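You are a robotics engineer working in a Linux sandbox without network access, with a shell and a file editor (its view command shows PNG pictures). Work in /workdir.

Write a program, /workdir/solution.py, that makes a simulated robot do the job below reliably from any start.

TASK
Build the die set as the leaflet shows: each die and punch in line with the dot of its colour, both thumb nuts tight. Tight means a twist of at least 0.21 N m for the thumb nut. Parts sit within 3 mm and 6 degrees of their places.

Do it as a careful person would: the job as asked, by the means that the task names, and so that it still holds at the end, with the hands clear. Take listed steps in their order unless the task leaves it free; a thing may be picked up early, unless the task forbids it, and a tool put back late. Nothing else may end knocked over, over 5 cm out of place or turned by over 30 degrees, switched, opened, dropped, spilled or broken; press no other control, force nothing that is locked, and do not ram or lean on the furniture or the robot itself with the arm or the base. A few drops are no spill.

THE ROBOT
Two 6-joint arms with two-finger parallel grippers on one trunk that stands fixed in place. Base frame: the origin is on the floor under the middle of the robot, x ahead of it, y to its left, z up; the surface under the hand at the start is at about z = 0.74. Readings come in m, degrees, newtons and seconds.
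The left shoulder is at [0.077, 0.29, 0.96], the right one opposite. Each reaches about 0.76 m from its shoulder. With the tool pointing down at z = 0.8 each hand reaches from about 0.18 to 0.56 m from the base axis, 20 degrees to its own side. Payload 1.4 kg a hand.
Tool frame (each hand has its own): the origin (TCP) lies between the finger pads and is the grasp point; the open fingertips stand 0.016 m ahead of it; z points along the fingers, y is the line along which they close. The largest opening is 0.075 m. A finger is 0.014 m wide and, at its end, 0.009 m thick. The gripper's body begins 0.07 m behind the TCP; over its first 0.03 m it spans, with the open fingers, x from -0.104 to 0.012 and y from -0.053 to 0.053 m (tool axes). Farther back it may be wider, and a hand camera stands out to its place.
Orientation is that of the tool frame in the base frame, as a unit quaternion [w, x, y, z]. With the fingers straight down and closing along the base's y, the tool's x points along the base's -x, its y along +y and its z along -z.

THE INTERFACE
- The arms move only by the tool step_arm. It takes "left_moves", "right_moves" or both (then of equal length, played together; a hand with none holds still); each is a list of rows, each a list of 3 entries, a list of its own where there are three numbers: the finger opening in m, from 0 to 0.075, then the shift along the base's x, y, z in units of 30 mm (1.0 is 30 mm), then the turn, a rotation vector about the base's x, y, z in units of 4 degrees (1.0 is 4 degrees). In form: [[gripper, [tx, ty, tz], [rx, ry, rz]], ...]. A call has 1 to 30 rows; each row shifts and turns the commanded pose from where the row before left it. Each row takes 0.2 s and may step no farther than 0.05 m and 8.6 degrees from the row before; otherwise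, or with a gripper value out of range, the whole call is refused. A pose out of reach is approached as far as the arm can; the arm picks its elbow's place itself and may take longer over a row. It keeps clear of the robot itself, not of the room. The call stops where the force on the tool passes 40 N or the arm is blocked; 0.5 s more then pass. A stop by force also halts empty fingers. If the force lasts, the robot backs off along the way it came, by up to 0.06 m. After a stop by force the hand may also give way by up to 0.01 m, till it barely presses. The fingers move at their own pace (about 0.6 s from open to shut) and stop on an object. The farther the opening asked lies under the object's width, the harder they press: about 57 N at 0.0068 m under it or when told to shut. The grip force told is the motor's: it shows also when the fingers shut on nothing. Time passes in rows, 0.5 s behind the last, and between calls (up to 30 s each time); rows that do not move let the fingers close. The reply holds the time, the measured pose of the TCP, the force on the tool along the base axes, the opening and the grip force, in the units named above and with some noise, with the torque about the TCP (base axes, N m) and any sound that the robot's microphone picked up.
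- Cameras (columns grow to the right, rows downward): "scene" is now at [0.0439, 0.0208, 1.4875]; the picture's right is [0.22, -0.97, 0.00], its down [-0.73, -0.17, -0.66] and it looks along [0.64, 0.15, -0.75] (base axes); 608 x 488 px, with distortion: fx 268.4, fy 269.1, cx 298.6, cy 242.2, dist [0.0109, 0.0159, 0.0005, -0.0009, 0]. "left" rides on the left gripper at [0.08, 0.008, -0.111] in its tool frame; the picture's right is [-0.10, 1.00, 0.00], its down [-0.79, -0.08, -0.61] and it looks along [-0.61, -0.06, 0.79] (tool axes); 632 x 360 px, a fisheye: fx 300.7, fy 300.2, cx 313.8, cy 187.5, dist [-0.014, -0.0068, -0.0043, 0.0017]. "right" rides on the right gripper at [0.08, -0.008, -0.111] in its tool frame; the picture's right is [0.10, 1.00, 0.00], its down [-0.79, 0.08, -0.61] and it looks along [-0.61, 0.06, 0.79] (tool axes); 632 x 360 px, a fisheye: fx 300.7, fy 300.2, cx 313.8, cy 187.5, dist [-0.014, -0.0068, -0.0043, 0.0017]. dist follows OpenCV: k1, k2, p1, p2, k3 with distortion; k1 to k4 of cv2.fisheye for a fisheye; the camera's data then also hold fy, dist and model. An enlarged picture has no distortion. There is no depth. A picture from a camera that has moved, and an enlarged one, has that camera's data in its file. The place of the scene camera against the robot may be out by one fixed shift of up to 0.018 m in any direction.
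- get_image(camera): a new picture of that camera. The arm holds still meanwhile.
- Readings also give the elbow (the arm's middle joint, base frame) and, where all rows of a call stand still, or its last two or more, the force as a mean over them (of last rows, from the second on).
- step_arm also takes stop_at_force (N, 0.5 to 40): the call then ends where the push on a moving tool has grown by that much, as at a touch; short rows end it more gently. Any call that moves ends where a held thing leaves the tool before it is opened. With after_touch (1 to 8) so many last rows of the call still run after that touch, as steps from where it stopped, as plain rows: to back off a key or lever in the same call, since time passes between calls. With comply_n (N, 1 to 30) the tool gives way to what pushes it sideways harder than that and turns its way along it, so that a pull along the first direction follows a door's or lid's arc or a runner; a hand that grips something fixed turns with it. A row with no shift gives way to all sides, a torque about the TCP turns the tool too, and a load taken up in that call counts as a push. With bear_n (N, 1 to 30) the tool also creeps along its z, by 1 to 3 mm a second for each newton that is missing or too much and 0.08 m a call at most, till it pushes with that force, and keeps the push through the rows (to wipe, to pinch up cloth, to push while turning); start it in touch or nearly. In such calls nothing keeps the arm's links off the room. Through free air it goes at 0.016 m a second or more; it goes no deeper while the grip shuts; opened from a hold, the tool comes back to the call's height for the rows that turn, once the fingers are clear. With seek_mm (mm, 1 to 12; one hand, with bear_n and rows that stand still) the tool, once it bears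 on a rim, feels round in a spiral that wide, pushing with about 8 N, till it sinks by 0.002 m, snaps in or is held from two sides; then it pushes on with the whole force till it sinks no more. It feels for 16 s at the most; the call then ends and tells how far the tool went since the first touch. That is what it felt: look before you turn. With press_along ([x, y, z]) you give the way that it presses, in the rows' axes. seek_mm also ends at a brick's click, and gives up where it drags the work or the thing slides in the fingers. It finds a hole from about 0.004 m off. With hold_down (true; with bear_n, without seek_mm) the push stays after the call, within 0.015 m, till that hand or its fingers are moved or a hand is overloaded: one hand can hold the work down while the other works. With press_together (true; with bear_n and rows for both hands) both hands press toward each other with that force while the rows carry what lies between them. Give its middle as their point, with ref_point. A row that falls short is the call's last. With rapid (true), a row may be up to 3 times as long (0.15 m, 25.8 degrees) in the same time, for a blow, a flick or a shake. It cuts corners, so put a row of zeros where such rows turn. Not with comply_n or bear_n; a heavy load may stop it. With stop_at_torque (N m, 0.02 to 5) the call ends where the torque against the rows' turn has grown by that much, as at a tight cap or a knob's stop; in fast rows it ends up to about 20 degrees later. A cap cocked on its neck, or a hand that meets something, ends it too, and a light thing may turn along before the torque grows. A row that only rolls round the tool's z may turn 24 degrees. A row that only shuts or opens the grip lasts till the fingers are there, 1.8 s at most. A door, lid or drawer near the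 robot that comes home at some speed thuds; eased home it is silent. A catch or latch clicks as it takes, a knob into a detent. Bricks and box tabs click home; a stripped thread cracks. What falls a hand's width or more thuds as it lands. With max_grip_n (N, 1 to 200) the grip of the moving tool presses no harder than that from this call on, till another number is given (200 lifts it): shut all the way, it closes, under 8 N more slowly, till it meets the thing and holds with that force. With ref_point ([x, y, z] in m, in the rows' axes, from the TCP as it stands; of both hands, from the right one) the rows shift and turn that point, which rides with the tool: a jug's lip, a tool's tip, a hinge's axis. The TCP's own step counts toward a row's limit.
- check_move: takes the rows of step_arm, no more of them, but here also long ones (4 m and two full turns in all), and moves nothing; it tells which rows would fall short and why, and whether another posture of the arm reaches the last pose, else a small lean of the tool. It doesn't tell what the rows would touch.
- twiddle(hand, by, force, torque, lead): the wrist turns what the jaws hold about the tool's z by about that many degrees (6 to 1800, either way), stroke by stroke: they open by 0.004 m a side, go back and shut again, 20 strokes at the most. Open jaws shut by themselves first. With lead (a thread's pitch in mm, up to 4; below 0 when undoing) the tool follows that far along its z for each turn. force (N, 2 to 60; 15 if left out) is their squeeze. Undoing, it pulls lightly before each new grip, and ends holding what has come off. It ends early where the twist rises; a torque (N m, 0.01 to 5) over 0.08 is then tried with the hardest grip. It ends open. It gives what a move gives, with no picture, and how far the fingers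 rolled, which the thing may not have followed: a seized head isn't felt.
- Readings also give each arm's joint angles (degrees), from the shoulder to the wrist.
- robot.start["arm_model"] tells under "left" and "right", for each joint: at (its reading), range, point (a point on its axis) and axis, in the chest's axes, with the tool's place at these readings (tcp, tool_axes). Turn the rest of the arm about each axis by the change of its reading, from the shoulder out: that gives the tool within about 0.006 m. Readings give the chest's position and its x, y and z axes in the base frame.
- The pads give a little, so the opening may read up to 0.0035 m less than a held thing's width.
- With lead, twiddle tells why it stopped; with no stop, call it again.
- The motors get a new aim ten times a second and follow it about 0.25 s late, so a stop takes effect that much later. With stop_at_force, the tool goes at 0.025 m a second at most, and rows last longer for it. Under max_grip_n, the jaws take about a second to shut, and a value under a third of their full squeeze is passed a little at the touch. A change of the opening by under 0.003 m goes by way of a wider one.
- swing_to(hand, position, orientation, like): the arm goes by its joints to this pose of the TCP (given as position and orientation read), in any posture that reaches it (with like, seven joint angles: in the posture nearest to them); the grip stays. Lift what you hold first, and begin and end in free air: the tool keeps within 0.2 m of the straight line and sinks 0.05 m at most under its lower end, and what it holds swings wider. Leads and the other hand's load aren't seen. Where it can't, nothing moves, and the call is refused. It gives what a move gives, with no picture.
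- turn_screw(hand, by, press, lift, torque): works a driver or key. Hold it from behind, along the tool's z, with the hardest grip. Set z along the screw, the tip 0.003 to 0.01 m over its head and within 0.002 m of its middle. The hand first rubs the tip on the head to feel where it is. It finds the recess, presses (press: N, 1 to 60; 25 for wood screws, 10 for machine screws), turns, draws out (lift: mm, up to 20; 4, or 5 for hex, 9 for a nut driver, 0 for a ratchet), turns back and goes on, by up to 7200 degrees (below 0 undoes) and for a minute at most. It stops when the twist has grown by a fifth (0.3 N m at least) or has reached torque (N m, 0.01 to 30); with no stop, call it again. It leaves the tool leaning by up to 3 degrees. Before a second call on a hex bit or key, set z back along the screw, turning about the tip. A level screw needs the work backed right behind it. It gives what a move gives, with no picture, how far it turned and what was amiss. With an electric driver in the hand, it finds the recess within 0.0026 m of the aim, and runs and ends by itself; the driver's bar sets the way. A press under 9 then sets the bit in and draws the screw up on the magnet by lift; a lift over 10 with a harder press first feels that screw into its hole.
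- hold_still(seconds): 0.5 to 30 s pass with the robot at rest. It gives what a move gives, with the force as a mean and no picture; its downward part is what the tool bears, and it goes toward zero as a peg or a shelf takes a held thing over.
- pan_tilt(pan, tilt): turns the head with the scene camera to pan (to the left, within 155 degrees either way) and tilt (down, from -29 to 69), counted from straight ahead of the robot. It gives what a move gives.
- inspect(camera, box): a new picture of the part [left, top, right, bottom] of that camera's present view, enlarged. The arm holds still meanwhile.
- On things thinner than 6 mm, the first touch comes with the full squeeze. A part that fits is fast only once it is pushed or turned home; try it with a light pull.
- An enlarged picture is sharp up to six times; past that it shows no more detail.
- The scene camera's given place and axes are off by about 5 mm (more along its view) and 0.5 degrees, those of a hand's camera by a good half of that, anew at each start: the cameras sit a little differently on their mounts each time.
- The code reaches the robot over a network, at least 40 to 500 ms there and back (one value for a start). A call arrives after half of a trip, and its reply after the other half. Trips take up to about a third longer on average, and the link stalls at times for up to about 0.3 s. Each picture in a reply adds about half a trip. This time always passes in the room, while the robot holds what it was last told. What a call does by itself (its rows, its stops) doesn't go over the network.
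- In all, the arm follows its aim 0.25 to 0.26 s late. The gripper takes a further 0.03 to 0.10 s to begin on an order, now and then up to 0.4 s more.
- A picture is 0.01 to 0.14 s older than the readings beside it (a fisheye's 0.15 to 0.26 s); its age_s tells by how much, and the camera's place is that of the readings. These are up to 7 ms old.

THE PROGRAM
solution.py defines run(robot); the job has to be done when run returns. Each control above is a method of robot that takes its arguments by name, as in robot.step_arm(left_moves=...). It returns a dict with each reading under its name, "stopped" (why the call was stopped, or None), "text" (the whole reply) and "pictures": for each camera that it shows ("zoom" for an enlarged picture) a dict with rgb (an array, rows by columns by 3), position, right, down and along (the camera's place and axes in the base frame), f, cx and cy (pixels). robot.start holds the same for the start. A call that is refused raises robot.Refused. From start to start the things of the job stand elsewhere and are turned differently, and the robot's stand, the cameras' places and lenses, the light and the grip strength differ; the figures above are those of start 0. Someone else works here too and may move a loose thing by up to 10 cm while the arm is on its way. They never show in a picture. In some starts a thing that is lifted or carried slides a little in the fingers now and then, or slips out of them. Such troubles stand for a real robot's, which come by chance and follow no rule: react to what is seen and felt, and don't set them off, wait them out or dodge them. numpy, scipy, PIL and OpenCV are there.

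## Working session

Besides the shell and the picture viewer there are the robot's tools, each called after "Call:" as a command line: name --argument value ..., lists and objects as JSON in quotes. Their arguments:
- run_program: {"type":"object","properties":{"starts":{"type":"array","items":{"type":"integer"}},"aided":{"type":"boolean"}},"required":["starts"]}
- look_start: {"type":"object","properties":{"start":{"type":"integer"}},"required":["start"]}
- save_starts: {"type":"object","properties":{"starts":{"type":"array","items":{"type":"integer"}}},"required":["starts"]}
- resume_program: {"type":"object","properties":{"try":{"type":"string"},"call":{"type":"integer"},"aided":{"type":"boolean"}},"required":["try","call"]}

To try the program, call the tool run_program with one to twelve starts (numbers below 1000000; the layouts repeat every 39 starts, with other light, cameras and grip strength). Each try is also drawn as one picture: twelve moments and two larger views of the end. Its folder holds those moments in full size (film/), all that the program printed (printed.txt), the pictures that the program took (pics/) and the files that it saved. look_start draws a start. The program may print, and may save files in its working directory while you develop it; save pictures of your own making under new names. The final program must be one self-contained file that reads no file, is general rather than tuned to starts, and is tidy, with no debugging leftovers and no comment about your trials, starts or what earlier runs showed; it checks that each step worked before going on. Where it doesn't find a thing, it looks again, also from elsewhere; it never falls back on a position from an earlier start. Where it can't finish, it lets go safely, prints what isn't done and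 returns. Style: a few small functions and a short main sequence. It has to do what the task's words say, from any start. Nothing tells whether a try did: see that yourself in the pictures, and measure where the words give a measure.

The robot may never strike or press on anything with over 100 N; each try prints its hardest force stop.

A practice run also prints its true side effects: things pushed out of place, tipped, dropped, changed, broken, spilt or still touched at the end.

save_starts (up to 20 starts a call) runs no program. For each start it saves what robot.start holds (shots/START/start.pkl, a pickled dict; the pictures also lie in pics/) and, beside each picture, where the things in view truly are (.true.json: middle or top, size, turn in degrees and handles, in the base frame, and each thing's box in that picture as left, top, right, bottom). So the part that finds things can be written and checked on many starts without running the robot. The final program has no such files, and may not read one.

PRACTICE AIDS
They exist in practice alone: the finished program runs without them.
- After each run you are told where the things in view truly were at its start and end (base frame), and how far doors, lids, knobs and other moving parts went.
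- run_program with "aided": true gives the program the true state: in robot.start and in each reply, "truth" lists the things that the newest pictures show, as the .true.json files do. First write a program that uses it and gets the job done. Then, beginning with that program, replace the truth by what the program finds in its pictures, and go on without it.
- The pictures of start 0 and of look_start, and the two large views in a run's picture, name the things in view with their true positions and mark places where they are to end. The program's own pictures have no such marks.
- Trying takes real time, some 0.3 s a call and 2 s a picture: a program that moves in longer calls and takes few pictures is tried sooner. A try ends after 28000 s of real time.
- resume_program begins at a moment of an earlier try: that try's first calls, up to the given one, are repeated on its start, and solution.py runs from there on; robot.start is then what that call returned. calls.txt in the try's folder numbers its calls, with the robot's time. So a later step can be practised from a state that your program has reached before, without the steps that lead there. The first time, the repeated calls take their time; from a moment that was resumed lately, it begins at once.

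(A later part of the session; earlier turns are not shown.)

```bash
cd /workdir && cat src/70_plan.py
```

```text
# ---------------------------------------------------------------- choosing grasps

DOWN = turn(Y, np.pi)
SPINS, FLIPS = turn(Z, np.arange(0, 360, 10) * DEG), turn(Z, np.array([0, np.pi]))
TILTS = np.array([-45, -30, -20, -10, 0, 10, 20, 28, 35, 42, 48, 54]) * DEG
TIP_HEIGHT = {"die": 14.5, "punch": 53, "spacer": 5, "spring": 18, "nut": 7}
HOVER, PICK_GAP, RELEASE_GAP = 30 * MM, 12 * MM, 7 * MM

# A place for a part, in a frame: it meets its hole or pin `entry` above the pose, and may be let go `drop` above it.
Goal = namedtuple("Goal", "frame pose entry drop")
Move = namedtuple("Move", "cost arm grasp goal")
NO_MOVE = Move(np.inf, None, None, None)


def is_round(thing):
    return not is_flat(thing)


def grip_width(thing, holds=np.eye(4)):
    """The opening that fits the thing; a plate needs more if the tool poses in its frame lie askew."""
    width, skew = np.ptp(thing.shape.solids[0].corners[:, Y]), np.abs(holds[..., X, Y]).max(initial=0)
    return width / np.cos(15 * DEG) if is_round(thing) else (width + 14 * MM * skew) / np.sqrt(1 - skew ** 2)


def symmetries(thing, step):
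    return turn(Z, np.arange(0, 360, step if is_round(thing) else 180) * DEG)


def placed(goal):
    return (goal.frame.pose if goal.frame else np.eye(4)) @ goal.pose


def tilted(tilts):
    """The tool tilted about its closing line, with the lowest corners of its pads level with the origin."""
    corner = 6.5 * MM * np.clip(tilts / (45 * DEG), -1, 1)
    raised = shift(z=(6.5 * MM - np.abs(corner)) * np.abs(np.sin(tilts)))
    return raised @ turn(Y, -tilts) @ DOWN @ shift(0.5 * MM - corner, 0, -16.5 * MM)


def grid(*ranges):
    return np.array(list(product(*ranges)), float).T


def plate_grasps(thing, effort):
    tilts, rolls, offsets, skews = grid(*[
        ((-30, -20, -10, 0, 10, 20, 35), (0, -7, 7), (0, -15, 15, -28, 28), [0]),
        (range(-48, 55, 6), range(-20, 21, 4), range(-72, 73, 9), [0]),
        (range(-48, 55, 6), range(-12, 13, 4), range(-27, 28, 9), (-33, -26, 26, 33))][effort])
    middle = thing.shape.height / 2
    poses = (shift(offsets * MM, 0, middle) @ turn(Z, skews * DEG) @ turn(X, rolls * DEG)
             @ shift(z=min(2 * MM - middle, -3.5 * MM)) @ tilted(tilts * DEG))
    return FLIPS @ poses[:, None], (tilts / 30) ** 2 + (rolls / 5) ** 2 + (offsets / 22) ** 2 + np.abs(skews) / 3


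def upright_grasps(thing, effort):
    tilts, rolls, offsets = (grid(range(-57, 64, 3), range(-24, 25, 6), [0]) if effort else
                             grid(TILTS / DEG, [0], (0, -3.5, 3.5) if thing.kind == "die" else [0]))
    head, slant = thing.shape.drums[0], np.abs(np.sin(rolls * DEG))
    tips = np.minimum(TIP_HEIGHT[thing.kind] + 25 * slant, head.top - 3.5 - head.radius * slant)
    poses = (turn(Z, (tilts + rolls) % 10 * DEG) @ shift(offsets * MM, 0, tips * MM) @ turn(X, rolls * DEG)
             @ tilted(tilts * DEG))
    return SPINS @ poses[:, None], (tilts / 28) ** 2 + (rolls / 7) ** 2 + np.abs(offsets) * (0.4 + (tilts / 14) ** 2)


def grasps(thing, pose, effort):
    """Tool poses in the thing's frame, each with its variants by symmetry, and their costs; odder ones with effort."""
    if is_flat(thing):
        return plate_grasps(thing, effort)
    if lean(pose) < 30 * DEG:
        return upright_grasps(thing, effort)
    tools, costs = tilted(TILTS), (TILTS / (28 * DEG)) ** 2
    head = carry(pose, thing.shape.solids[0].corners)
    foot = shift(*head.mean(0)[:2], max(head[:, Z].min() + 2.5 * MM, head.mean(0)[Z] - 7 * MM))
    if lean(pose) > 150 * DEG:
        return inv(pose) @ foot @ SPINS @ tools[:, None], costs
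    along = np.arctan2(pose[Y, Z], pose[X, Z]) + np.array([0, np.pi])
    return (inv(pose) @ foot @ turn(Z, along)[:, None] @ tools).reshape(-1, 1, 4, 4), np.tile(costs, 2)


def strain(arm, tools, lift):
    """How near the arm comes to its limits, at these tool poses and the lift above them."""
    worst = 0
    for poses in (tools, up(lift, tools)):
        q = arm.tool.rough_joints(poses)
        spare = np.minimum(q - JOINT_RANGE[:, 0], JOINT_RANGE[:, 1] - q)
        cost = (np.array([4, 4, 12, 4, 4, 4]) * DEG / np.maximum(spare, 1e-6)).sum(-1)
        worst = np.maximum(worst, np.where((spare > 2 * DEG).all(-1), cost, np.inf))
    return worst


def pose_costs(arm, tools, lift, opening, solids, margin=1.2 * MM):
    """The strain, and how near the solids come to the gripper and to its camera's line of sight."""
    costs = strain(arm, tools, lift)
    if solids is None:
        return np.where(carry(tools, PALM.corners)[..., Z].min(-1) > BENCH_Z + margin, costs, np.inf)
    balls, sight = hand_cloud(round(opening / MM)), np.linspace(arm.camera.local[:3, 3], [14 * MM, 0, -6 * MM], 20)
    some = np.vstack([balls[::12], balls[-12:]])
    for height, cloud, weight in ((0, some, 0), (lift, some, 0), (0, balls, 1)):
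        rest = np.isfinite(costs)
        gaps = arm.gaps(up(height, tools[rest]), cloud, solids)
        crowding = (4 * MM / np.maximum(gaps, 1e-6) - 0.16).sum(1)
        costs[rest] += np.where(gaps.min(1) > margin, weight * crowding, np.inf)
    rest = np.isfinite(costs)
    sight_gaps = clearances(carry(tools[rest], sight), np.zeros(len(sight)), solids, 6 * MM).min(1)
    costs[rest] += np.where(sight_gaps > -2 * MM, (6 - sight_gaps / MM) ** 2 / 8, np.inf)
    return costs


def lift_for(world, thing, pose):
    """How far a thing is raised when it is picked: out of its hole, or off its pillar."""
    if thing.kind in ("die", "punch"):
        return max(HOVER, (thing.shape.drums[0].foot + 15) * MM)
    return max(HOVER, (BENCH_Z + (STUD_TOP + 12) * MM - pose[Z, 3]) * is_over(world.base, pose[:3, 3]))


def release_costs(arm, thing, holds, goal, solids, variants, margin):
    """For tool poses in the thing's frame: the cost of each variant at the goal, and the height to let go at."""
    tools = placed(goal) @ variants @ holds[:, None]
    costs, heights = np.full(tools.shape[:2], np.inf), np.zeros(tools.shape[:2])
    for height in np.linspace(0, goal.drop, 4 if goal.drop and solids else 1):
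        rest = costs > 6
        new = pose_costs(arm, up(height, tools[rest]), goal.entry + 15 * MM - height,
                         grip_width(thing, holds) + RELEASE_GAP, solids, margin) + 4 * height / max(goal.drop, MM)
        heights[rest] = np.where(new < costs[rest], height, heights[rest])
        costs[rest] = np.minimum(costs[rest], new)
    return costs, heights


class Picks:
    """The ways to pick a thing from a pose with one arm."""

    def __init__(self, arm, thing, pose, solids, effort=0):
        self.arm, self.thing, self.solids, self.untried = arm, thing, solids, {}
        if arm.held is thing and pose is None:
            self.holds, self.costs = arm.tool.seen_from(thing)[0][None], np.zeros(1)
            return
        pose = up(max(BENCH_Z - carry(pose, thing.shape.corners)[:, Z].min(), 0), pose)
        variants, own = grasps(thing, pose, effort)
        lift, opening = lift_for(arm.world, thing, pose), grip_width(thing, variants) + PICK_GAP
        variety = np.random.default_rng(thing.mishaps).exponential(min(thing.mishaps, 3), len(own))
        costs = pose_costs(arm, pose @ variants, lift, opening, solids) + (own + variety)[:, None]
        order = [i for i in np.argsort(costs.min(1))[:24] if np.isfinite(costs[i].min())]
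        self.holds, self.costs = variants[order, costs[order].argmin(1)], costs[order].min(1)
        if solids:
            self.untried = dict(enumerate(up(lift, pose @ self.holds)))

    def way_cost(self, number):
        """What the narrowness of the way to a grasp adds to its cost."""
        probe = copy(self.arm)
        probe.held, probe.opening = None, grip_width(self.thing, self.holds[number]) + PICK_GAP
        rungs = probe.way_out(probe.tool.rough_joints(self.untried.pop(number)), self.solids)
        room = probe.eased(rungs, self.solids)[1].min()
        return (6 * MM / room) ** 2 if room > 1.5 * MM else np.inf

    def to(self, goal, solids):
        if not len(self.costs):
            return NO_MOVE
        variants = symmetries(self.thing, 5 if goal.frame and solids else 10)
        costs = release_costs(self.arm, self.thing, self.holds, goal, solids, variants, 2 * MM)[0].min(1)
        if goal.entry:
            costs += (lean(DOWN @ self.holds) / (22 * DEG)) ** 2
            askew = np.maximum(np.abs(self.holds[:, Z, Y]), np.abs(self.holds[:, X, Y]) * is_flat(self.thing))
            costs[askew > np.sin(10 * DEG)] = np.inf
        while (best := (self.costs + costs).argmin()) in self.untried and self.costs[best] + costs[best] < np.inf:
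            self.costs[best] += self.way_cost(best)
        return Move(self.costs[best] + costs[best], self.arm, self.holds[best], goal)


def cheapest(moves):
    return min(moves, key=lambda move: move.cost)


def rest_attitudes(thing):
    """How a thing may be set down. Near the bench the hand cannot turn it by a full quarter; it falls the last bit."""
    if is_flat(thing):
        return turn(Z, np.arange(0, 180, 45) * DEG)
    upright, lying, overturned = ([78], [90], [102]) if thing.kind == "punch" else ([0], [0, 12, 90], [102])
    leans = (upright, lying, overturned)[round(lean(thing.pose) / (90 * DEG))]
    return [turn(Z, yaw * DEG) @ turn(Y, angle * DEG) for angle in leans for yaw in range(0, 360 if angle else 1, 60)]


def rest_stops(world, thing):
    """Free places on the bench, or a plate's on the rack, where the thing can be set down to be picked anew."""
    spots = carry(world.bench.pose, grid(*(np.arange(-half, half, 30 * MM) for half in world.bench_half), [0]).T)
    spots = spots[world.on_bench(spots, 45 * MM)]
    places = [(shift(*spots.T) @ on_floor(thing.shape, attitude, 0), []) for attitude in rest_attitudes(thing)]
    if is_flat(thing) and world.rack.found:
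        places.append((world.rack.pose @ shift(0, np.arange(-72, 73, 12) * MM, RAIL_TOP * MM), world.rack.shape.solids))
    for poses, props in places:
        others = [(solid, pose) for solid, pose in world.solids(thing) if solid not in [STAND, *FURNITURE, *props]]
        points, room = carry(poses, thing.shape.skin[::3]), (20 if is_flat(thing) else 30) * MM
        free = clearances(points, np.zeros(points.shape[1]), others, room).min(1) >= room
        free &= world.on_bench(points, 20 * MM).all(1) & (norm(poses[:, :3, 3] - thing.pose[:3, 3], axis=1) > 30 * MM)
        yield from (Goal(None, pose, 0.0, (7.5 if is_flat(thing) else 3 * (lean(pose) > 0)) * MM) for pose in poses[free])


def free_seats(world, thing):
    """The holder's empty holes, for a die or a punch."""
    taken = [other.pose[:2, 3] for other in world.things() if other is not thing and is_round(other)]
    for x, y in HOLDER_SEATS if thing.kind in world.seat_rows and world.holder.found else ():
        depth = thing.shape.drums[0].foot * MM
        seat = Goal(world.holder, shift(x * MM, y * MM, HOLDER_TOP * MM - depth), depth, 4 * MM)
        if y * world.seat_rows[thing.kind] > 0 and all(norm(placed(seat)[:2, 3] - at) > 20 * MM for at in taken):
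            yield seat


def next_move(world, thing, goal, direct=True):
    """The move that takes the thing to its goal, or to a stop from which it is easier to get there."""
    solids = world.solids(thing)
    picks = [Picks(arm, thing, None, solids) for arm in world.arms if arm.held is thing]
    for effort, enough in enumerate((np.inf, 6, 20)[:2 + is_flat(thing)]):
        if min((pick.costs.min(initial=np.inf) for pick in picks), default=np.inf) >= enough:
            picks += [Picks(arm, thing, thing.pose, solids, effort) for arm in world.arms]
    best = cheapest(pick.to(goal, solids) for pick in picks) if direct else NO_MOVE
    if best.cost < 11:
        return best

    def by_way_of(stop, solids):
        first = cheapest(pick.to(stop, solids) for pick in picks)
        if first.cost == np.inf or not goal:
            return first
        second = cheapest(Picks(arm, thing, placed(stop), solids).to(goal, solids) for arm in world.arms)
        return first._replace(cost=first.cost + min(second.cost, 40 + 10 * lean(stop.pose)) + 1)

    rng, middle = np.random.default_rng(thing.mishaps), (thing.pose[:3, 3] + world.base.pose[:3, 3]) / 2
    spots = sorted(rest_stops(world, thing), key=lambda stop: rng.random() * norm(stop.pose[:3, 3] - middle) ** 2)
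    stops = [*free_seats(world, thing), *spots[:70]]
    hopes = sorted((by_way_of(stop, None) for stop in stops), key=lambda move: move.cost)
    for count, hope in enumerate(hopes):
        if hope.cost < best.cost and count < 2 + best.cost / 4:
            best = cheapest([best, by_way_of(hope.goal, solids)])
    if best.cost == np.inf:
        raise Trouble(f"the {thing} cannot be reached")
    return best
```

```bash
cd /workdir && cat src/60_arm.py
```

```text
# ---------------------------------------------------------------- moving an arm

PARKED = np.array([-85, -10, 110, 80, 90, 0]) * DEG
JOINT_LAG = np.array([0.25, 0.2, 0.2, 0.33, 0.38, 0.35]) * DEG
LAG_BY_LOAD = np.array([0, 0.056, 0.045, 0.1, 0.1, 0.1]) * DEG
JOINT_GIVE = 1 / np.array([80, 80, 80, 40, 10, 10])
BENDS = np.array([0.1, 0.15, 0.25, 0.5, 0.5, 0.8]) * DEG
FULL_OPENING, RUNG = 75 * MM, 8 * MM
WRIST_BALLS = np.array([[0, 0, 0, 45], [-35, 0, 35, 38], [-76, -12, 74, 36], [-76, 12, 74, 36]]) * MM


@cache
def hand_cloud(opening):
    """Balls (x, y, z, radius) that stand for the gripper, with the opening in mm."""
    steps = [box((back, front), side * (opening / 2 + np.array([0, thickness])), zs)
             for back, front, thickness, *zs in FINGER_STEPS for side in (-1, 1)]
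    solids, balls = steps + [PALM, SLIDE], []
    for solid, (spacing, radius) in zip(solids, 4 * [(4.5 * MM, 0)] + 8 * [(6.5 * MM, 0.5 * MM)]):
        points = solid.skin(spacing)
        depths = [(points @ other.planes[:, :3].T + other.planes[:, 3]).max(1) for other in solids]
        balls += [[*point, radius] for point in points[(np.array(depths) < 0.01 * MM).sum(0) == 1]]
    camera = [[88, y, -121, 17] for y in (-7, 7)] + [[x, 0, -123, 11] for x in range(0, 80, 13)]
    return np.vstack([balls, np.array(camera + [[-44, 0, z, 40] for z in (-115, -140, -170)]) * MM])


def clearances(points, radii, solids, reach=25 * MM):
    """For each set of balls and each solid near any of them, the distance between them, up to the reach."""
    rows, grown = [np.full(len(points), reach)], reach + radii
    low, high = (points - grown[:, None]).min(1), (points + grown[:, None]).max(1)
    for solid, pose in solids:
        corners = carry(pose, solid.corners)
        least, most = corners.min(0), corners.max(0)
        sets = np.flatnonzero(((low < most) & (high > least)).all(1))
        if len(sets):
            near = np.ones((len(sets), len(radii)), bool)
            for axis in (X, Y, Z):
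                near &= np.abs(points[sets, :, axis] - (least + most)[axis] / 2) < (most - least)[axis] / 2 + grown
            which, ball = np.nonzero(near)
            planes = solid.planes @ inv(pose)
            distances = (planes[:, :3] @ points[sets[which], ball].T + planes[:, 3:]).max(0) - radii[ball]
            rows.append(np.full(len(points), reach))
            np.minimum.at(rows[-1], sets[which], distances)
    return np.array(rows).T


class Arm:
    def __init__(self, robot, world, name):
        self.robot, self.world, self.name, self.side = robot, world, name, SIDES[name]
        self.aim, self.moves = self.read_pose(robot.start), 4
        self.tool = Tool(world.belief, self.side, self.read_joints(robot.start))
        self.lens = robot.start["pictures"][name]
        self.camera = Frame(world.belief, self.tool, inv(self.aim) @ camera_pose(self.lens), sigmas(3, 0.35))
        self.opening = self.width = FULL_OPENING
        self.held = None

    def read_pose(self, reply):
        w, x, y, z = reply[f"{self.name}_orientation"]
        return make_pose(reply[f"{self.name}_position"], Rotation.from_quat([x, y, z, w]))

    def read_joints(self, reply):
        """The joint readings, made finer by the reading of the tool's pose."""
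        q = np.delete(reply[f"{self.name}_joint angles"], 2) * DEG
        frames, weights = links(self.side, q), 0.03 * DEG / sigmas(0.05, 0.07)
        twists = joint_twists(self.side, frames) * weights[:, None]
        rest = gap(self.read_pose(reply), frames[-1]) * weights
        return q + np.linalg.solve(twists.T @ twists + np.eye(6), twists.T @ rest)

    def read(self, reply):
        self.tool.moved(self.read_joints(reply))
        self.width = reply[f"{self.name}_width"]

    def resume(self, reply):
        """Goes on from where a call that ends by itself has left the hand."""
        self.read(reply)
        self.aim, self.moves = self.read_pose(reply), 0

    def blinds(self):
        opening = round(self.width / MM)
        return [PALM, *finger(-1, opening), *finger(1, opening)]

    def rows_to(self, poses):
        """Rows that lead the aim through the poses, in steps that the robot takes without rounding."""
        rows, grain = [], sigmas(0.1, 0.01)
        for pose in poses:
            step = gap(pose, self.aim)
            for left in range(int(max(norm(step[:3]) / (49 * MM), norm(step[3:]) / (8.4 * DEG))) + 1, 0, -1):
                step = (gap(pose, self.aim) / left / grain).round() * grain
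                rows.append([float(self.opening), (step[:3] / 0.03).tolist(), (step[3:] / (4 * DEG)).tolist()])
                self.aim = nudge(self.aim, step)
        return rows

    def send(self, poses, **stops):
        """Leads the aim through the poses; tells whether it stopped at a twist that it was told to stop at."""
        rows = self.rows_to(poses)
        for first in range(0, len(rows), 30):
            reply = self.robot.step_arm(**{f"{self.name}_moves": rows[first:first + 30]}, **stops)
            if reply["stopped"]:
                self.resume(reply)
                if stops and ("torque" in reply["stopped"] or "twist" in reply["stopped"]):
                    return True
                raise Trouble(f"the {self.name} arm {reply['stopped']}")
            self.read(reply)
        return False

    def lag(self, q):
        """How far friction lets each joint trail its aim."""
        return JOINT_LAG + LAG_BY_LOAD * np.abs(self.tool.torques(q))

    def droop(self, q):
        """How far the load draws each joint off its aim."""
        return JOINT_GIVE * load_torques(self.side, links(self.side, q), *self.tool.load)

    def follow(self, path, stride, free=True, **stops):
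        """Leads the joints along the path, allowing for lag and droop; free moves show where the aim truly is."""
        start, runs = self.tool.q, path - path[np.maximum(np.arange(len(path)) - 3, 0)]
        leads = self.lag(path[-1]) * np.sign(runs) * (np.abs(runs) > 0.05 * DEG)
        aims = path + leads - [self.droop(q) for q in path]
        aims[0], lead = joints_for(self.side, self.aim), leads[-1]
        aims = np.clip(aims, *(JOINT_RANGE + [0.3 * DEG, -0.3 * DEG]).T)
        poses = links(self.side, spaced(self.side, aims, stride))[-1]
        stopped = self.send([*poses[1:], poses[-1]], **stops)
        if free:
            wanted, reached = links(self.side, np.array([path[-1], self.tool.q]))[-1]
            if norm(gap(wanted, reached)[:3]) > (14 if self.moves > 1 else 25) * MM:
                self.send([reached])
                raise Trouble(f"the {self.name} arm is held up")
            strain, lag = aims[-1] + self.droop(path[-1]) - self.tool.q, self.lag(self.tool.q)
            slid = (np.abs(self.tool.q - start) > 0.4 * DEG) & (lead != 0)
            surplus = strain - np.where(slid, lead, np.clip(strain, -lag, lag))
            self.aim = links(self.side, aims[-1] - surplus / min(self.moves + 1, 5))[-1]
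            self.moves += slid.sum() > 2
        return stopped

    def sweep(self, poses, stride, free=True, **stops):
        """Moves the tool along a curve, given by poses that lie close together."""
        ways = np.sign(np.gradient(self.tool.rough_joints(poses), axis=0))
        return self.follow(np.array(list(map(self.tool.exact_joints, poses, ways))), stride, free, **stops)

    def joints_to(self, pose):
        rough = self.tool.exact_joints(pose, self.tool.way)
        return self.tool.exact_joints(pose, np.clip(self.tool.way + (rough - self.tool.q) / (0.25 * DEG), -1, 1))

    def slide(self, pose, stride=15 * MM, free=True):
        """Moves the tool along a straight line to the pose."""
        here, end = self.tool.pose, self.joints_to(pose)
        twist = gap(pose, here)
        shares = np.linspace(0, 1, int(norm(twist[:3]) / (8 * MM)) + 2)
        path = self.tool.rough_joints(np.array([nudge(here, twist * share) for share in shares]))
        path += np.outer(1 - shares, self.tool.q - path[0]) + np.outer(shares, end - path[-1])
        self.follow(path, stride, free)

    def miss(self, pose, point):
        """How far a point of the tool is from where the pose would have it."""
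        return (carry(pose, point[None]) - carry(self.tool.pose, point[None]))[0]

    def settle(self, pose, across, up=1.5 * MM, point=np.zeros(3), tries=5):
        """Brings the tool to the pose, within the given distances across and up."""
        for _ in range(tries):
            miss = self.miss(pose, point)
            if norm(miss[:2]) < across and abs(miss[Z]) < up and norm(gap(pose, self.tool.pose)[3:]) < 1.2 * DEG:
                return True
            self.slide(pose)
        return False

    def rise(self, height, stride=15 * MM):
        self.slide(up(height, self.tool.pose), stride)

    def stir(self, radius):
        """Leads the aim twice round a small level circle."""
        angles = np.arange(12) * 60 * DEG
        self.send([*shift(radius * np.cos(angles), radius * np.sin(angles)) @ self.aim, self.aim])

    def grip(self, opening):
        self.opening = opening
        self.send([self.aim])

    def gaps(self, tools, balls, solids):
        """The distances of the solids from the wrist and from these balls of the tool, at each of its poses."""
        wrists = links(self.side, joints_for(self.side, tools))[3]
        points = [carry(poses.astype(np.float32), cloud[:, :3].astype(np.float32))
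                  for poses, cloud in ((tools, balls), (wrists, WRIST_BALLS))]
        return clearances(np.concatenate(points, 1), np.r_[balls[:, 3], WRIST_BALLS[:, 3]], solids)

    def room(self, path, solids):
        """The least distance of the arm and its load from the solids, at each of these joint readings."""
        tools = links(self.side, path + self.world.belief.mean[self.tool.offset])[-1]
        balls = hand_cloud(round((self.width if self.held else self.opening) / MM))
        if self.held:
            load = carry(self.held.seen_from(self.tool)[0], self.held.shape.skin)
            balls = np.vstack([balls, np.c_[load, np.zeros(len(load))]])
        return self.gaps(self.tool.locate(path[-1], np.zeros(6))[0] @ inv(tools[-1]) @ tools, balls, solids).min(1)

    def ladder(self, q, solids):
        """A way up from these joint readings: straight if that is clear, else bending back to where there is room."""
        frames, (ups, backs) = links(self.side, q), np.mgrid[:21, :21] * RUNG
        poses = shift(-backs * frames[0][X, X], -backs * frames[0][Y, X], ups) @ frames[-1]
        least, most = np.minimum(JOINT_RANGE[:, 0] + 6 * DEG, q), np.maximum(JOINT_RANGE[:, 1] - 3 * DEG, q)
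        cells = np.clip(joints_for(self.side, poses, least[2]), least, most)
        room = self.room(cells[:, 0], solids)
        if (room > min(room[0] - 1 * MM, 15 * MM)).all():
            return cells[:, 0]
        room = self.room(cells.reshape(-1, 6), solids).reshape(ups.shape)
        tolls = 1 + (12 * MM / np.maximum(room - min(room[0, 0], 0) + 1 * MM, 0.05 * MM)) ** 2
        ways = {(0, 0): (0, [(0, 0)])}
        for i, j in list(np.ndindex(ups.shape))[1:]:
            cost, way = min(ways[cell] for cell in ((i - 1, j), (i, j - 1), (i - 1, j - 1)) if cell in ways)
            ways[i, j] = cost + tolls[i, j], way + [(i, j)]
        return np.array([cells[cell] for cell in min(ways[len(ups) - 1, j] for j in range(len(ups)))[1]])

    def squeeze(self, path, solids):
        """The room that is wanted along the path, which is less near its ends, and the room that there is."""
        places, room = links(self.side, path)[-1][:, :3, 3], self.room(path, solids)
        from_ends = norm(places[:, None, :2] - places[[0, -1], :2], axis=2)
        return np.minimum((room[[0, -1]] - 3 * MM + 0.4 * from_ends).min(1), 22 * MM), room

    def eased(self, path, solids):
        """The path, bent at random where it is narrowest while that helps, and the room along it."""
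        (wanted, room), rng = self.squeeze(path, solids), np.random.default_rng(0)
        rows, wanted = np.arange(len(path)), np.minimum(wanted + 2 * MM, 8 * MM)
        for _ in range(500):
            lacks = shortfall(wanted, room)
            if lacks.max() < 0.3:
                break
            middle = rng.choice(rows, p=lacks / lacks.sum())
            knots = np.clip(middle + rng.integers(2, 9, 3) * [-1, 0, 1], 0, rows[-1])
            bump = np.interp(rows, knots, [0, np.diff(knots).min(), 0], 0, 0)
            bent, moved, its_room = path + np.outer(bump, rng.normal(size=6) * BENDS), bump > 0, room.copy()
            if moved.any() and (np.abs(bent - JOINT_RANGE.mean(1)) < np.ptp(JOINT_RANGE, axis=1) / 2)[moved].all():
                its_room[moved] = self.room(bent[moved], solids)
                if shortfall(wanted, its_room).sum() + kinks(bent) < lacks.sum() + kinks(path):
                    path, room = bent, its_room
        return path, room

    def thread(self, path, solids):
        """Follows the path, slowly where it is narrow."""
        path, room = self.eased(path, solids)
        if room.min() < min(room[0] - 1 * MM, room[-1] - 1 * MM, 1.5 * MM):
            raise Trouble(f"there is no clear way for the {self.name} arm")
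        to_go = np.linspace(4 * MM * len(path), 0, len(path))
        strides = np.minimum(4 * MM + 1.6 * minimum_filter1d(room, 3), 8 * MM + to_go)
        self.follow(path, np.clip(strides, 7 * MM, (32 if self.held else 42) * MM))

    def travel(self, goal):
        """Goes by the joints to these readings on the lowest way that is clear."""
        solids, best = self.world.solids(self.held), (np.inf, None)
        ascent, descent = (drawn_in(self.ladder(q, solids)) for q in (self.tool.q, goal))
        for out, back in sorted(product(range(0, len(ascent), 5), range(0, len(descent), 5)), key=sum):
            if best[0] > 0.02 * (out + back):
                path = spaced(self.side, np.vstack([ascent[:out + 1], descent[back::-1]]), 10 * MM)
                cost = shortfall(*self.squeeze(path, solids)).max() + 0.02 * (out + back)
                best = min(best, (cost, path), key=lambda way: way[0])
        self.thread(best[1], solids)

    def way_out(self, q, solids):
        """The rungs up from these joint readings to where there is room."""
        rungs = self.ladder(q, solids)
        return rungs[:1 + np.argmax(np.minimum(self.room(rungs, solids), 15 * MM))]

    def retreat(self):
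        solids = self.world.solids(self.held)
        rungs = self.way_out(self.tool.q, solids)
        if len(rungs) > 1:
            self.thread(rungs, solids)

    def is_parked(self):
        return np.abs(self.tool.q - PARKED).max() < 3 * DEG

    def park(self):
        if not self.is_parked():
            self.travel(PARKED)

    def view(self, points, least=190):
        """An enlarged picture round these points of the base frame."""
        rays = carry(inv(self.camera.pose), points)
        aside = norm(rays[:, :2], axis=1, keepdims=True) + 1e-9
        pixels = [self.lens["cx"], self.lens["cy"]] + self.lens["f"] * np.arctan2(aside, rays[:, 2:]) * rays[:, :2] / aside
        size = np.array(self.lens["rgb"].shape[1::-1]) - 1
        pixels = np.clip(pixels, 0, size)
        half = np.clip(np.ptp(pixels, axis=0).max() + 30, least, size.min()) / 2
        middle = np.clip((pixels.min(0) + pixels.max(0)) / 2, half, size - half)
        area = np.r_[middle - half, middle + half].round().astype(int).tolist()
        return as_view(self.robot.inspect(camera=self.name, box=area)["pictures"]["zoom"], self.camera)

    def see_fingers(self):
        """Learns from the open fingers' outline how the camera sits on the hand."""
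        view = self.view(carry(self.tool.pose, box((0, 1), (-45, 45), (-10, 20)).corners))
        guess, jacobian = self.tool.seen_from(self.camera)
        fit = Fitter(view, FINGER_OUTLINES, None, guess, self.tool.doubt(self.camera), []).run()
        if fit.score > SURE_FIT:
            self.world.belief.learn(jacobian, fit.information, fit.pull)
        return fit.score > SURE_FIT


def shortfall(wanted, room):
    """How badly the room falls short of what is wanted."""
    lack = np.maximum(wanted - room, 0)
    return lack / np.maximum(room - np.minimum(wanted, 0) + 3 * MM, 1 * MM)


def kinks(path):
    return 0.004 * np.sum((np.diff(path, 2, axis=0) / BENDS) ** 2)


def drawn_in(path):
    """The joint path, carried on till the arm is folded as when it is parked."""
    return np.vstack([path[:-1], np.linspace(path[-1], np.r_[path[-1, 0], PARKED[1:4], path[-1, 4:]], 11)])


def spaced(side, path, stride):
    """The joint path in even rows, none of which takes the tool farther than the stride or turns it much."""
    shares = np.linspace(0, len(path) - 1, 8 * len(path) + 17)
    fine = np.array([np.interp(shares, np.arange(len(path)), column) for column in path.T]).T
    poses = links(side, fine)[-1]
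    shifts = norm(np.diff(poses[:, :3, 3], axis=0), axis=1)
    turns = norm(np.diff(poses[:, :3, :3], axis=0), axis=(1, 2)) / np.sqrt(2)
    strides = np.interp(shares[1:], np.arange(len(path)), np.broadcast_to(stride, len(path)))
    turns = np.maximum(turns, 0.85 * np.abs(np.diff(fine, axis=0)).max(1))
    rows = np.r_[0, np.cumsum(np.maximum(shifts / strides, turns / np.minimum(7.5 * DEG, strides / 0.11)) + 1e-9)]
    marks = np.linspace(0, rows[-1], int(rows[-1]) + 2)
    return np.array([np.interp(marks, rows, column) for column in fine.T]).T
```

```bash
cd /workdir && cat src/50_world.py; cat fake.py | head -150; cat fk.sh
```

```text
# ---------------------------------------------------------------- the bench and what is on it

COLOURS = ("green", "red", "yellow", "blue")
KIT = ([("base", "silver"), ("holder", "silver"), ("punch plate", "silver"), ("stripper plate", "black"),
        ("top plate", "orange")] + list(product(("die", "punch"), COLOURS))
       + 2 * [("spacer", "bronze"), ("spring", "purple"), ("nut", "black")])
STAND = box((-200, 168), (-430, 430), (860, 892))
FURNITURE = [box(xs, (-1200, 1200), zs) for xs, zs in (  # about the bench's middle: its top, the wall, the window sill
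    ((-225, 600), (-30, 0)), ((230, 600), (0, 700)), ((160, 600), (211, 261)))]
GOOD_FIT, SURE_FIT = 0.45, 0.62
Rest = namedtuple("Rest", "parent local spread")


def is_flat(thing):
    return thing.kind.endswith("plate") or thing.kind in ("base", "holder")


def is_over(flat, point):
    return (np.abs(carry(inv(flat.pose), point[None])[0, :2]) < flat.shape.solids[0].corners[:, :2].max(0)).all()


def on_floor(shape, attitude, z):
    """The attitude, raised or lowered till the shape rests at the height z."""
    return shift(z=z - carry(attitude, shape.corners)[:, Z].min()) @ attitude


class World:
    def __init__(self):
        self.belief, self.arms = Belief(), []
        self.kit = [Thing(self.belief, kind, paint) for kind, paint in KIT]
        self.base, self.holder = self.kit[:2]
        self.leaflet, self.rack = Thing(self.belief, "leaflet", "bench"), Thing(self.belief, "rack")
        self.head, self.bench, self.bench_half = Frame(self.belief), Frame(self.belief), None
        self.seat_rows = {"die": 0, "punch": 0}

    def things(self):
        return [thing for thing in self.kit + [self.leaflet, self.rack] if thing.found]

    def parts(self, kind, paint=None):
        return [thing for thing in self.kit if thing.kind == kind and paint in (None, thing.paint)]

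    def solids(self, but):
        """(solid, pose) pairs for the furniture and all things but one."""
        poses = [([STAND], np.eye(4)), (FURNITURE, self.bench.pose)][:1 + (self.bench_half is not None)]
        poses += [(thing.shape.solids, thing.pose) for thing in self.things() if thing is not but]
        return [(solid, pose) for solids, pose in poses for solid in solids]

    def bodies(self, origin, but):
        """The planes of all that can block the sight, in the frame of the origin."""
        hands = [(solid, pose) for arm in self.arms for pose in [arm.tool.pose] for solid in arm.blinds()]
        return [solid.planes @ inv(pose) @ origin for solid, pose in self.solids(but) + hands]

    def fit(self, view, thing, bodies=None, slack=np.zeros((6, 1))):
        guess, jacobian = thing.seen_from(view.camera)
        added = jacobian[:, thing.slot] @ slack
        doubt = jacobian @ self.belief.cov @ jacobian.T + added @ added.T
        held = isinstance(thing.parent, Tool)
        return Fitter(view, thing.shape, None if held else thing.paint, guess, doubt,
                      bodies or self.bodies(view.camera.pose, thing)).run(0.5 if bodies else 0.3)

    def accept(self, view, thing, fit):
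        self.belief.learn(thing.seen_from(view.camera)[1], fit.information, fit.pull)

    def observe(self, view, thing, slack=None):
        """Corrects the belief by the thing's edges; tells whether it was seen. It may have moved by the slack."""
        fit = self.fit(view, thing)
        if slack is not None and fit.score < 0.68:
            moved = self.fit(view, thing, slack=slack)
            if moved.score > max(fit.score + 0.12, GOOD_FIT + 0.05):
                fit = moved
                thing.loosen(slack)
        if fit.score > GOOD_FIT:
            self.accept(view, thing, fit)
        return fit.score > GOOD_FIT

    def set_bench(self, view):
        """Finds the bench as the largest patch of its colour."""
        mask = cv2.morphologyEx(view.mask("bench"), cv2.MORPH_OPEN, np.ones((3, 3)))
        if mask.mean() < 0.02:
            raise Trouble("the bench is not in sight")
        middle, (length, depth), yaw = footprint(view.on_level(max(contours(mask), key=cv2.contourArea), BENCH_Z))
        self.bench.put(None, shift(*middle, BENCH_Z) @ turn(Z, yaw % np.pi - np.pi / 2), np.zeros(6))
        self.anchor(self.bench, view.camera)
        self.bench_half = np.array([depth, length]) / 2

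    def find_leaflet(self, view):
        """The leaflet stands where its border has the bench's colour outside, but not inside."""
        x, y, yaw = np.meshgrid(np.arange(-60, 61, 8), np.arange(-140, 141, 8), np.arange(-12, 13, 2))
        poses = (shift(x * MM, y * MM) @ turn(Z, yaw * DEG)).reshape(-1, 4, 4)
        seen = inv(view.camera.pose) @ self.bench.pose @ poses
        outside, inside = (view.share("bench", carry(seen, leaflet_border(margin))) for margin in (7, -7))
        self.leaflet.put(self.bench, poses[(outside - inside).argmax()], sigmas([5, 6, 0], [0, 0, 1.2]))
        self.leaflet.found = True
        self.observe(view, self.leaflet)

    def on_bench(self, points, margin=0.0):
        return (np.abs(carry(inv(self.bench.pose), points)[..., :2]) < self.bench_half - margin).all(-1)

    def patches(self, view, thing):
        """Outlines of what has the thing's paint and is not explained by something else."""
        mask, to_camera = view.mask(thing.paint).copy(), inv(view.camera.pose)

        def outline(pose, corners):
            return cv2.convexHull(view.project(carry(to_camera @ pose, corners)).astype(np.int32))

        pixels = np.mgrid[:view.size[0]:4, :view.size[1]:4].T
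        over_bench = np.any([self.on_bench(view.on_level(pixels.reshape(-1, 2), BENCH_Z + z), 2 * MM)
                             for z in (0, 40 * MM)], axis=0)
        mask &= cv2.resize(over_bench.reshape(pixels.shape[:2]).astype(np.uint8), view.size)
        for other in self.things():
            inside = cv2.fillConvexPoly(np.zeros_like(mask), outline(other.pose, other.shape.solids[0].corners), 1)
            if other is self.leaflet or other.paint == thing.paint or cv2.mean(mask, inside)[0] > 0.3:
                mask[inside > 0] = 0
        cv2.drawContours(mask, contours(cv2.morphologyEx(mask, cv2.MORPH_CLOSE, np.ones((3, 3)))), -1, 1, cv2.FILLED)
        brush = 17 if is_flat(thing) else 13 if thing.paint == "black" else 3
        return contours(cv2.morphologyEx(mask, cv2.MORPH_OPEN, cv2.getStructuringElement(cv2.MORPH_ELLIPSE, [brush] * 2)))

    def flat_rests(self, view, thing, patch):
        loose = thing.kind.endswith("plate")
        for z in BENCH_Z + MM * np.array([0, RAIL_TOP] if loose else [0]):
            middle, _, yaw = footprint(view.on_level(patch, z + thing.shape.solids[0].corners[:, Z].max()))
            for flip in (0, np.pi) if thing is self.base else (0,):
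                yield Rest(None, shift(*middle, z) @ turn(Z, yaw + flip),
                           sigmas([8, 8, 4], [7, 4, 4]) if loose else sigmas([10, 10, 0], [0, 0, 4]))

    def round_rests(self, view, thing, patch, upright):
        spot = cv2.convexHull(patch)[:, 0]
        spot = np.array([cv2.minEnclosingCircle(spot)[0]])
        painted = thing.shape.solids[0].corners.mean(0)[None]
        if upright and thing.kind in ("die", "punch") and self.holder.found:
            for x, y in HOLDER_SEATS:
                seat = shift(x * MM, y * MM, HOLDER_TOP * MM - thing.shape.drums[0].foot * MM)
                head = carry(self.holder.pose @ seat, painted)
                if norm(view.on_level(spot, head[0, Z]) - head) < 10 * MM:
                    yield Rest(self.holder, seat, sigmas([0.5, 0.5, 0.3], [0.5, 0.5, 0]))
        attitudes = [np.eye(4)] if upright else [turn(X, np.pi)] + [
            turn(Z, yaw) @ turn(Y, np.pi / 2) for yaw in np.arange(12) * np.pi / 6]
        flats = [other for other in self.things() if is_flat(other)]
        for attitude, floor in product(attitudes, [None] + flats):
            level = carry(floor.pose, floor.shape.solids[0].corners)[:, Z].max() if floor else BENCH_Z
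            pose = on_floor(thing.shape, attitude, level)
            head = carry(pose, painted)[0]
            pose = shift(*view.on_level(spot, head[Z])[0] - head) @ pose
            below = [flat for flat in flats if is_over(flat, pose[:3, 3])]
            if (floor in below) if floor else not {self.base, self.holder} & set(below):
                lying = abs(attitude[Z, Z]) < 0.5
                yield Rest(None, pose, sigmas([3, 3, 1], [3, 3, 10]) if lying else sigmas([3, 3, 0], 0))

    def best_rest(self, view, thing, rests):
        """Of (patch, rest) pairs, the rest whose edges fit the view best."""
        best, bodies = (NO_FIT, None), self.bodies(view.camera.pose, thing)
        for patch, rest in rests:
            thing.put(*rest)
            corners = view.project(carry(thing.seen_from(view.camera)[0], thing.shape.solids[0].corners))
            share = cv2.contourArea(patch) / cv2.contourArea(cv2.convexHull(corners.astype(np.float32)))
            if 0.25 < share < 2.2 and self.on_bench(thing.pose[None, :3, 3], 20 * MM * is_flat(thing)):
                self.anchor(thing, view.camera)
                fit = self.fit(view, thing, bodies)
                fit = fit._replace(score=fit.score - 0.15 * max(0.0, abs(np.log(share)) - 0.2))
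                best = max(best, (fit, rest), key=lambda pair: pair[0].score)
        return best

    def anchor(self, thing, camera):
        """Lets a thing that was placed by a picture share the errors of that picture's camera."""
        if thing.parent is None:
            pose, drift = camera.locate()
            ray = thing.local[:3, 3] - pose[:3, 3]
            along_level = np.diag([1.0, 1, 1, 0, 0, 1])
            along_level[:3, Z] -= ray / ray[Z]
            change = np.eye(Belief.SIZE)
            change[thing.slot] += along_level @ lever(ray) @ drift
            self.belief.cov = change @ self.belief.cov @ change.T

    def search(self, view, thing):
        """Looks for the thing all over the view, however it lies; tells whether it was seen."""
        former, was_found = Rest(thing.parent, thing.seen_from(thing.parent)[0], sigmas(2, 1)), thing.found
        thing.found = False
        patches = self.patches(view, thing)
        if is_flat(thing):
            fit, rest = self.best_rest(view, thing, [(p, r) for p in patches for r in self.flat_rests(view, thing, p)])
        else:
            fit, rest = NO_FIT, None
            for upright in (True, False):
                if fit.score < SURE_FIT:
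                    rests = [(p, r) for p in patches for r in self.round_rests(view, thing, p, upright)]
                    other, its_rest = self.best_rest(view, thing, rests)
                    if other.score > (fit.score if upright else max(fit.score + 0.1, SURE_FIT - 0.04)):
                        fit, rest = other, its_rest
        if thing.home:
            thing.put(*thing.home)
            at_home = self.fit(view, thing, self.bodies(view.camera.pose, thing))
            if at_home.score > max(fit.score - 0.05, SURE_FIT - 0.04):
                fit, rest = at_home, thing.home
        seen = fit.score > GOOD_FIT
        thing.put(*rest if seen else former)
        thing.found = seen or was_found
        if seen:
            self.anchor(thing, view.camera)
            self.accept(view, thing, fit)
            if thing.parent is self.holder:
                self.seat_rows[thing.kind] = thing.local[Y, 3]
        return seen

    def find_rack(self, view):
        """The rack is looked for under the stripper plate."""
        pose = self.parts("stripper plate")[0].pose
        self.rack.put(None, shift(*pose[:2, 3], BENCH_Z) @ turn(Z, heading(pose)), sigmas([5, 10, 0], [0, 0, 2]))
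        self.anchor(self.rack, view.camera)
        self.rack.found = self.observe(view, self.rack)

    def read_dots(self, view):
        """The colours of the base's dots, along its x."""
        base = self.base.seen_from(view.camera)[0]
        shares = {(colour, x): view.share(colour, carry(base, ring(3, BASE_TOP, x, DOT_ROW)[0]))
                  for colour, x in product(COLOURS, STATIONS)}
        order = max(permutations(COLOURS), key=lambda colours: sum(map(shares.get, zip(colours, STATIONS))))
        if sorted(map(shares.get, zip(order, STATIONS)))[1] < 0.3:
            raise Trouble("the dots on the base cannot be read")
        return dict(zip(order, STATIONS))


def contours(mask):
    return [patch[:, 0] for patch in cv2.findContours(mask, cv2.RETR_EXTERNAL, cv2.CHAIN_APPROX_NONE)[0]]


def footprint(points):
    """The middle, the long and the short side, and the long side's heading of the rectangle round the points."""
    middle, sides, angle = cv2.minAreaRect(points[:, :2].astype(np.float32))
    return middle, sorted(sides, reverse=True), (angle + 90 * (sides[0] < sides[1])) * DEG


def mosaic(pictures, camera, focal=1000):
    """Joins enlarged pictures that were taken from one place."""
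    spans = np.array([[(corner - np.array([p["cx"], p["cy"]])) * focal / p["f"]
                       for corner in (0, np.array(p["rgb"].shape[1::-1]) - 1)] for p in pictures])
    centre = -np.floor(spans[:, 0].min(0))
    rgb = np.full((*np.ceil(spans[:, 1].max(0) + centre).astype(int)[::-1], 3), UNPAINTED, np.uint8)
    for picture, (start, _) in zip(pictures, spans):
        cv2.warpAffine(picture["rgb"], np.c_[np.eye(2) * focal / picture["f"], start + centre], rgb.shape[1::-1], rgb,
                       cv2.INTER_LINEAR, cv2.BORDER_TRANSPARENT)
    return View(rgb, focal, centre, camera)

"""kinematic stand-in: python fake.py start [upto] ; log in tmp/fake<start>/dev.log"""
import sys,os
os.environ["OMP_NUM_THREADS"]=os.environ["OPENBLAS_NUM_THREADS"]="1"
import dv
s=int(sys.argv[1]);w0=dv.true_world(s);st=dv.pickle.load(open(f'/workdir/runs/008_start{s}/log.pkl','rb'))[0][2]
os.makedirs(f'/workdir/tmp/fake{s}',exist_ok=True);os.chdir(f'/workdir/tmp/fake{s}')
import core
G=vars(core);exec(open('/workdir/dev.py').read(),G)
from core import *
class Fake:
    class Refused(Exception): pass
    def __init__(s): s.start=st;s.t=0;s.width={h:.075 for h in SIDES};s.pose={}
    def reply(s):
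        r=dict(t=s.t,stopped=None,text='')
        for h,side in SIDES.items():
            q=np.clip(joints_for(side,s.pose[h]),*JOINT_RANGE.T);P=links(side,q)[-1];x,y,z,w=Rotation.from_matrix(P[:3,:3]).as_quat()
            r.update({h+'_position':P[:3,3],h+'_orientation':[w,x,y,z],h+'_joint angles':np.insert(q/DEG,2,0),h+'_width':s.width[h],h+'_force':[0,0,0],h+'_gripper_force':0,h+'_wrist_torque':[0,0,0]})
        return r
    def step_arm(s,**k):
        for h in SIDES:
            for g,t,r in k.get(h+'_moves',()):
                assert norm(t)*.03<=.05 and norm(r)*4<=8.6 and 0<=g<=.075
                s.pose[h]=nudge(s.pose[h],np.r_[np.array(t)*.03,np.array(r)*4*DEG]);s.t+=.2
                if g<.03 and all(t.fitted for t in w0.kit[2:]): s.width[h]=.0285
                elif g>0: s.width[h]=g
                else:
                    a=[a for a in w0.arms if a.name==h][0];p=a.tool.pose[:3,3]
                    s.width[h]=grip_width(a.held or min(w0.kit[2:],key=lambda t:norm(t.pose[:3,3]+[0,0,t.shape.height]-p)-.06*is_flat(t)*is_over(t,p)))-.001
        s.t+=.8;r=s.reply()
        if 'stop_at_torque' in k:
            r['stopped']='twist'
            for t in w0.parts('nut'):
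                if not t.tight: t.put(w0.base,shift(np.sign(t.local[0,3])*.063,0,.112),sigmas(.3,.3));break
        return r
F=Fake();rob=D.rob=Rec(F);D.world=w0
for a in w0.arms: a.robot=rob;F.pose[a.name]=a.aim.copy()
def view(arm,*a,**k): F.t+=.5;D.n+=1
Arm.view=view;World.observe=lambda *a,**k:True;Arm.lag=lambda s,q:np.full(6,1e-9);Arm.droop=lambda s,q:np.zeros(6)
def bv(robot,world):
    for arm in world.arms: arm.park()
G['bench_view']=bv;G['snap']=lambda *a:None
for a in w0.arms: a.park()
if os.environ.get('HOOK'): exec(open('/workdir/'+os.environ['HOOK']).read())
dots=dict(zip(COLOURS,STATIONS));t0=dv.time.time()
try:
    for arm in w0.arms[::-1]: get_bearings(arm)
    for t in w0.kit: t.tight=False
    assemble(rob,w0,dots);stand_clear(w0)
    if 'fake_more' in G: fake_more(rob,w0)
except Trouble as e: builtins.print('FAIL',e)
builtins.print(s,f'calls {D.n} sim {F.t:.0f}s cpu {dv.time.time()-t0:.0f}s picks',open('dev.log').read().count('PICK'))
cd /workdir; python build.py; for s in ${@:-$(ls -d runs/008_start* | sed 's/.*start//' | sort -n)}; do echo $s; done | xargs -P2 -I{} sh -c 'python fake.py {} 2>&1 | tail -12 | uniq | cut -c1-150; grep -h leeway tmp/fake{}/dev.log | awk "{printf \"%s:%s/%s \",\$1,\$4,\$6} END{print \"\"}"'
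```

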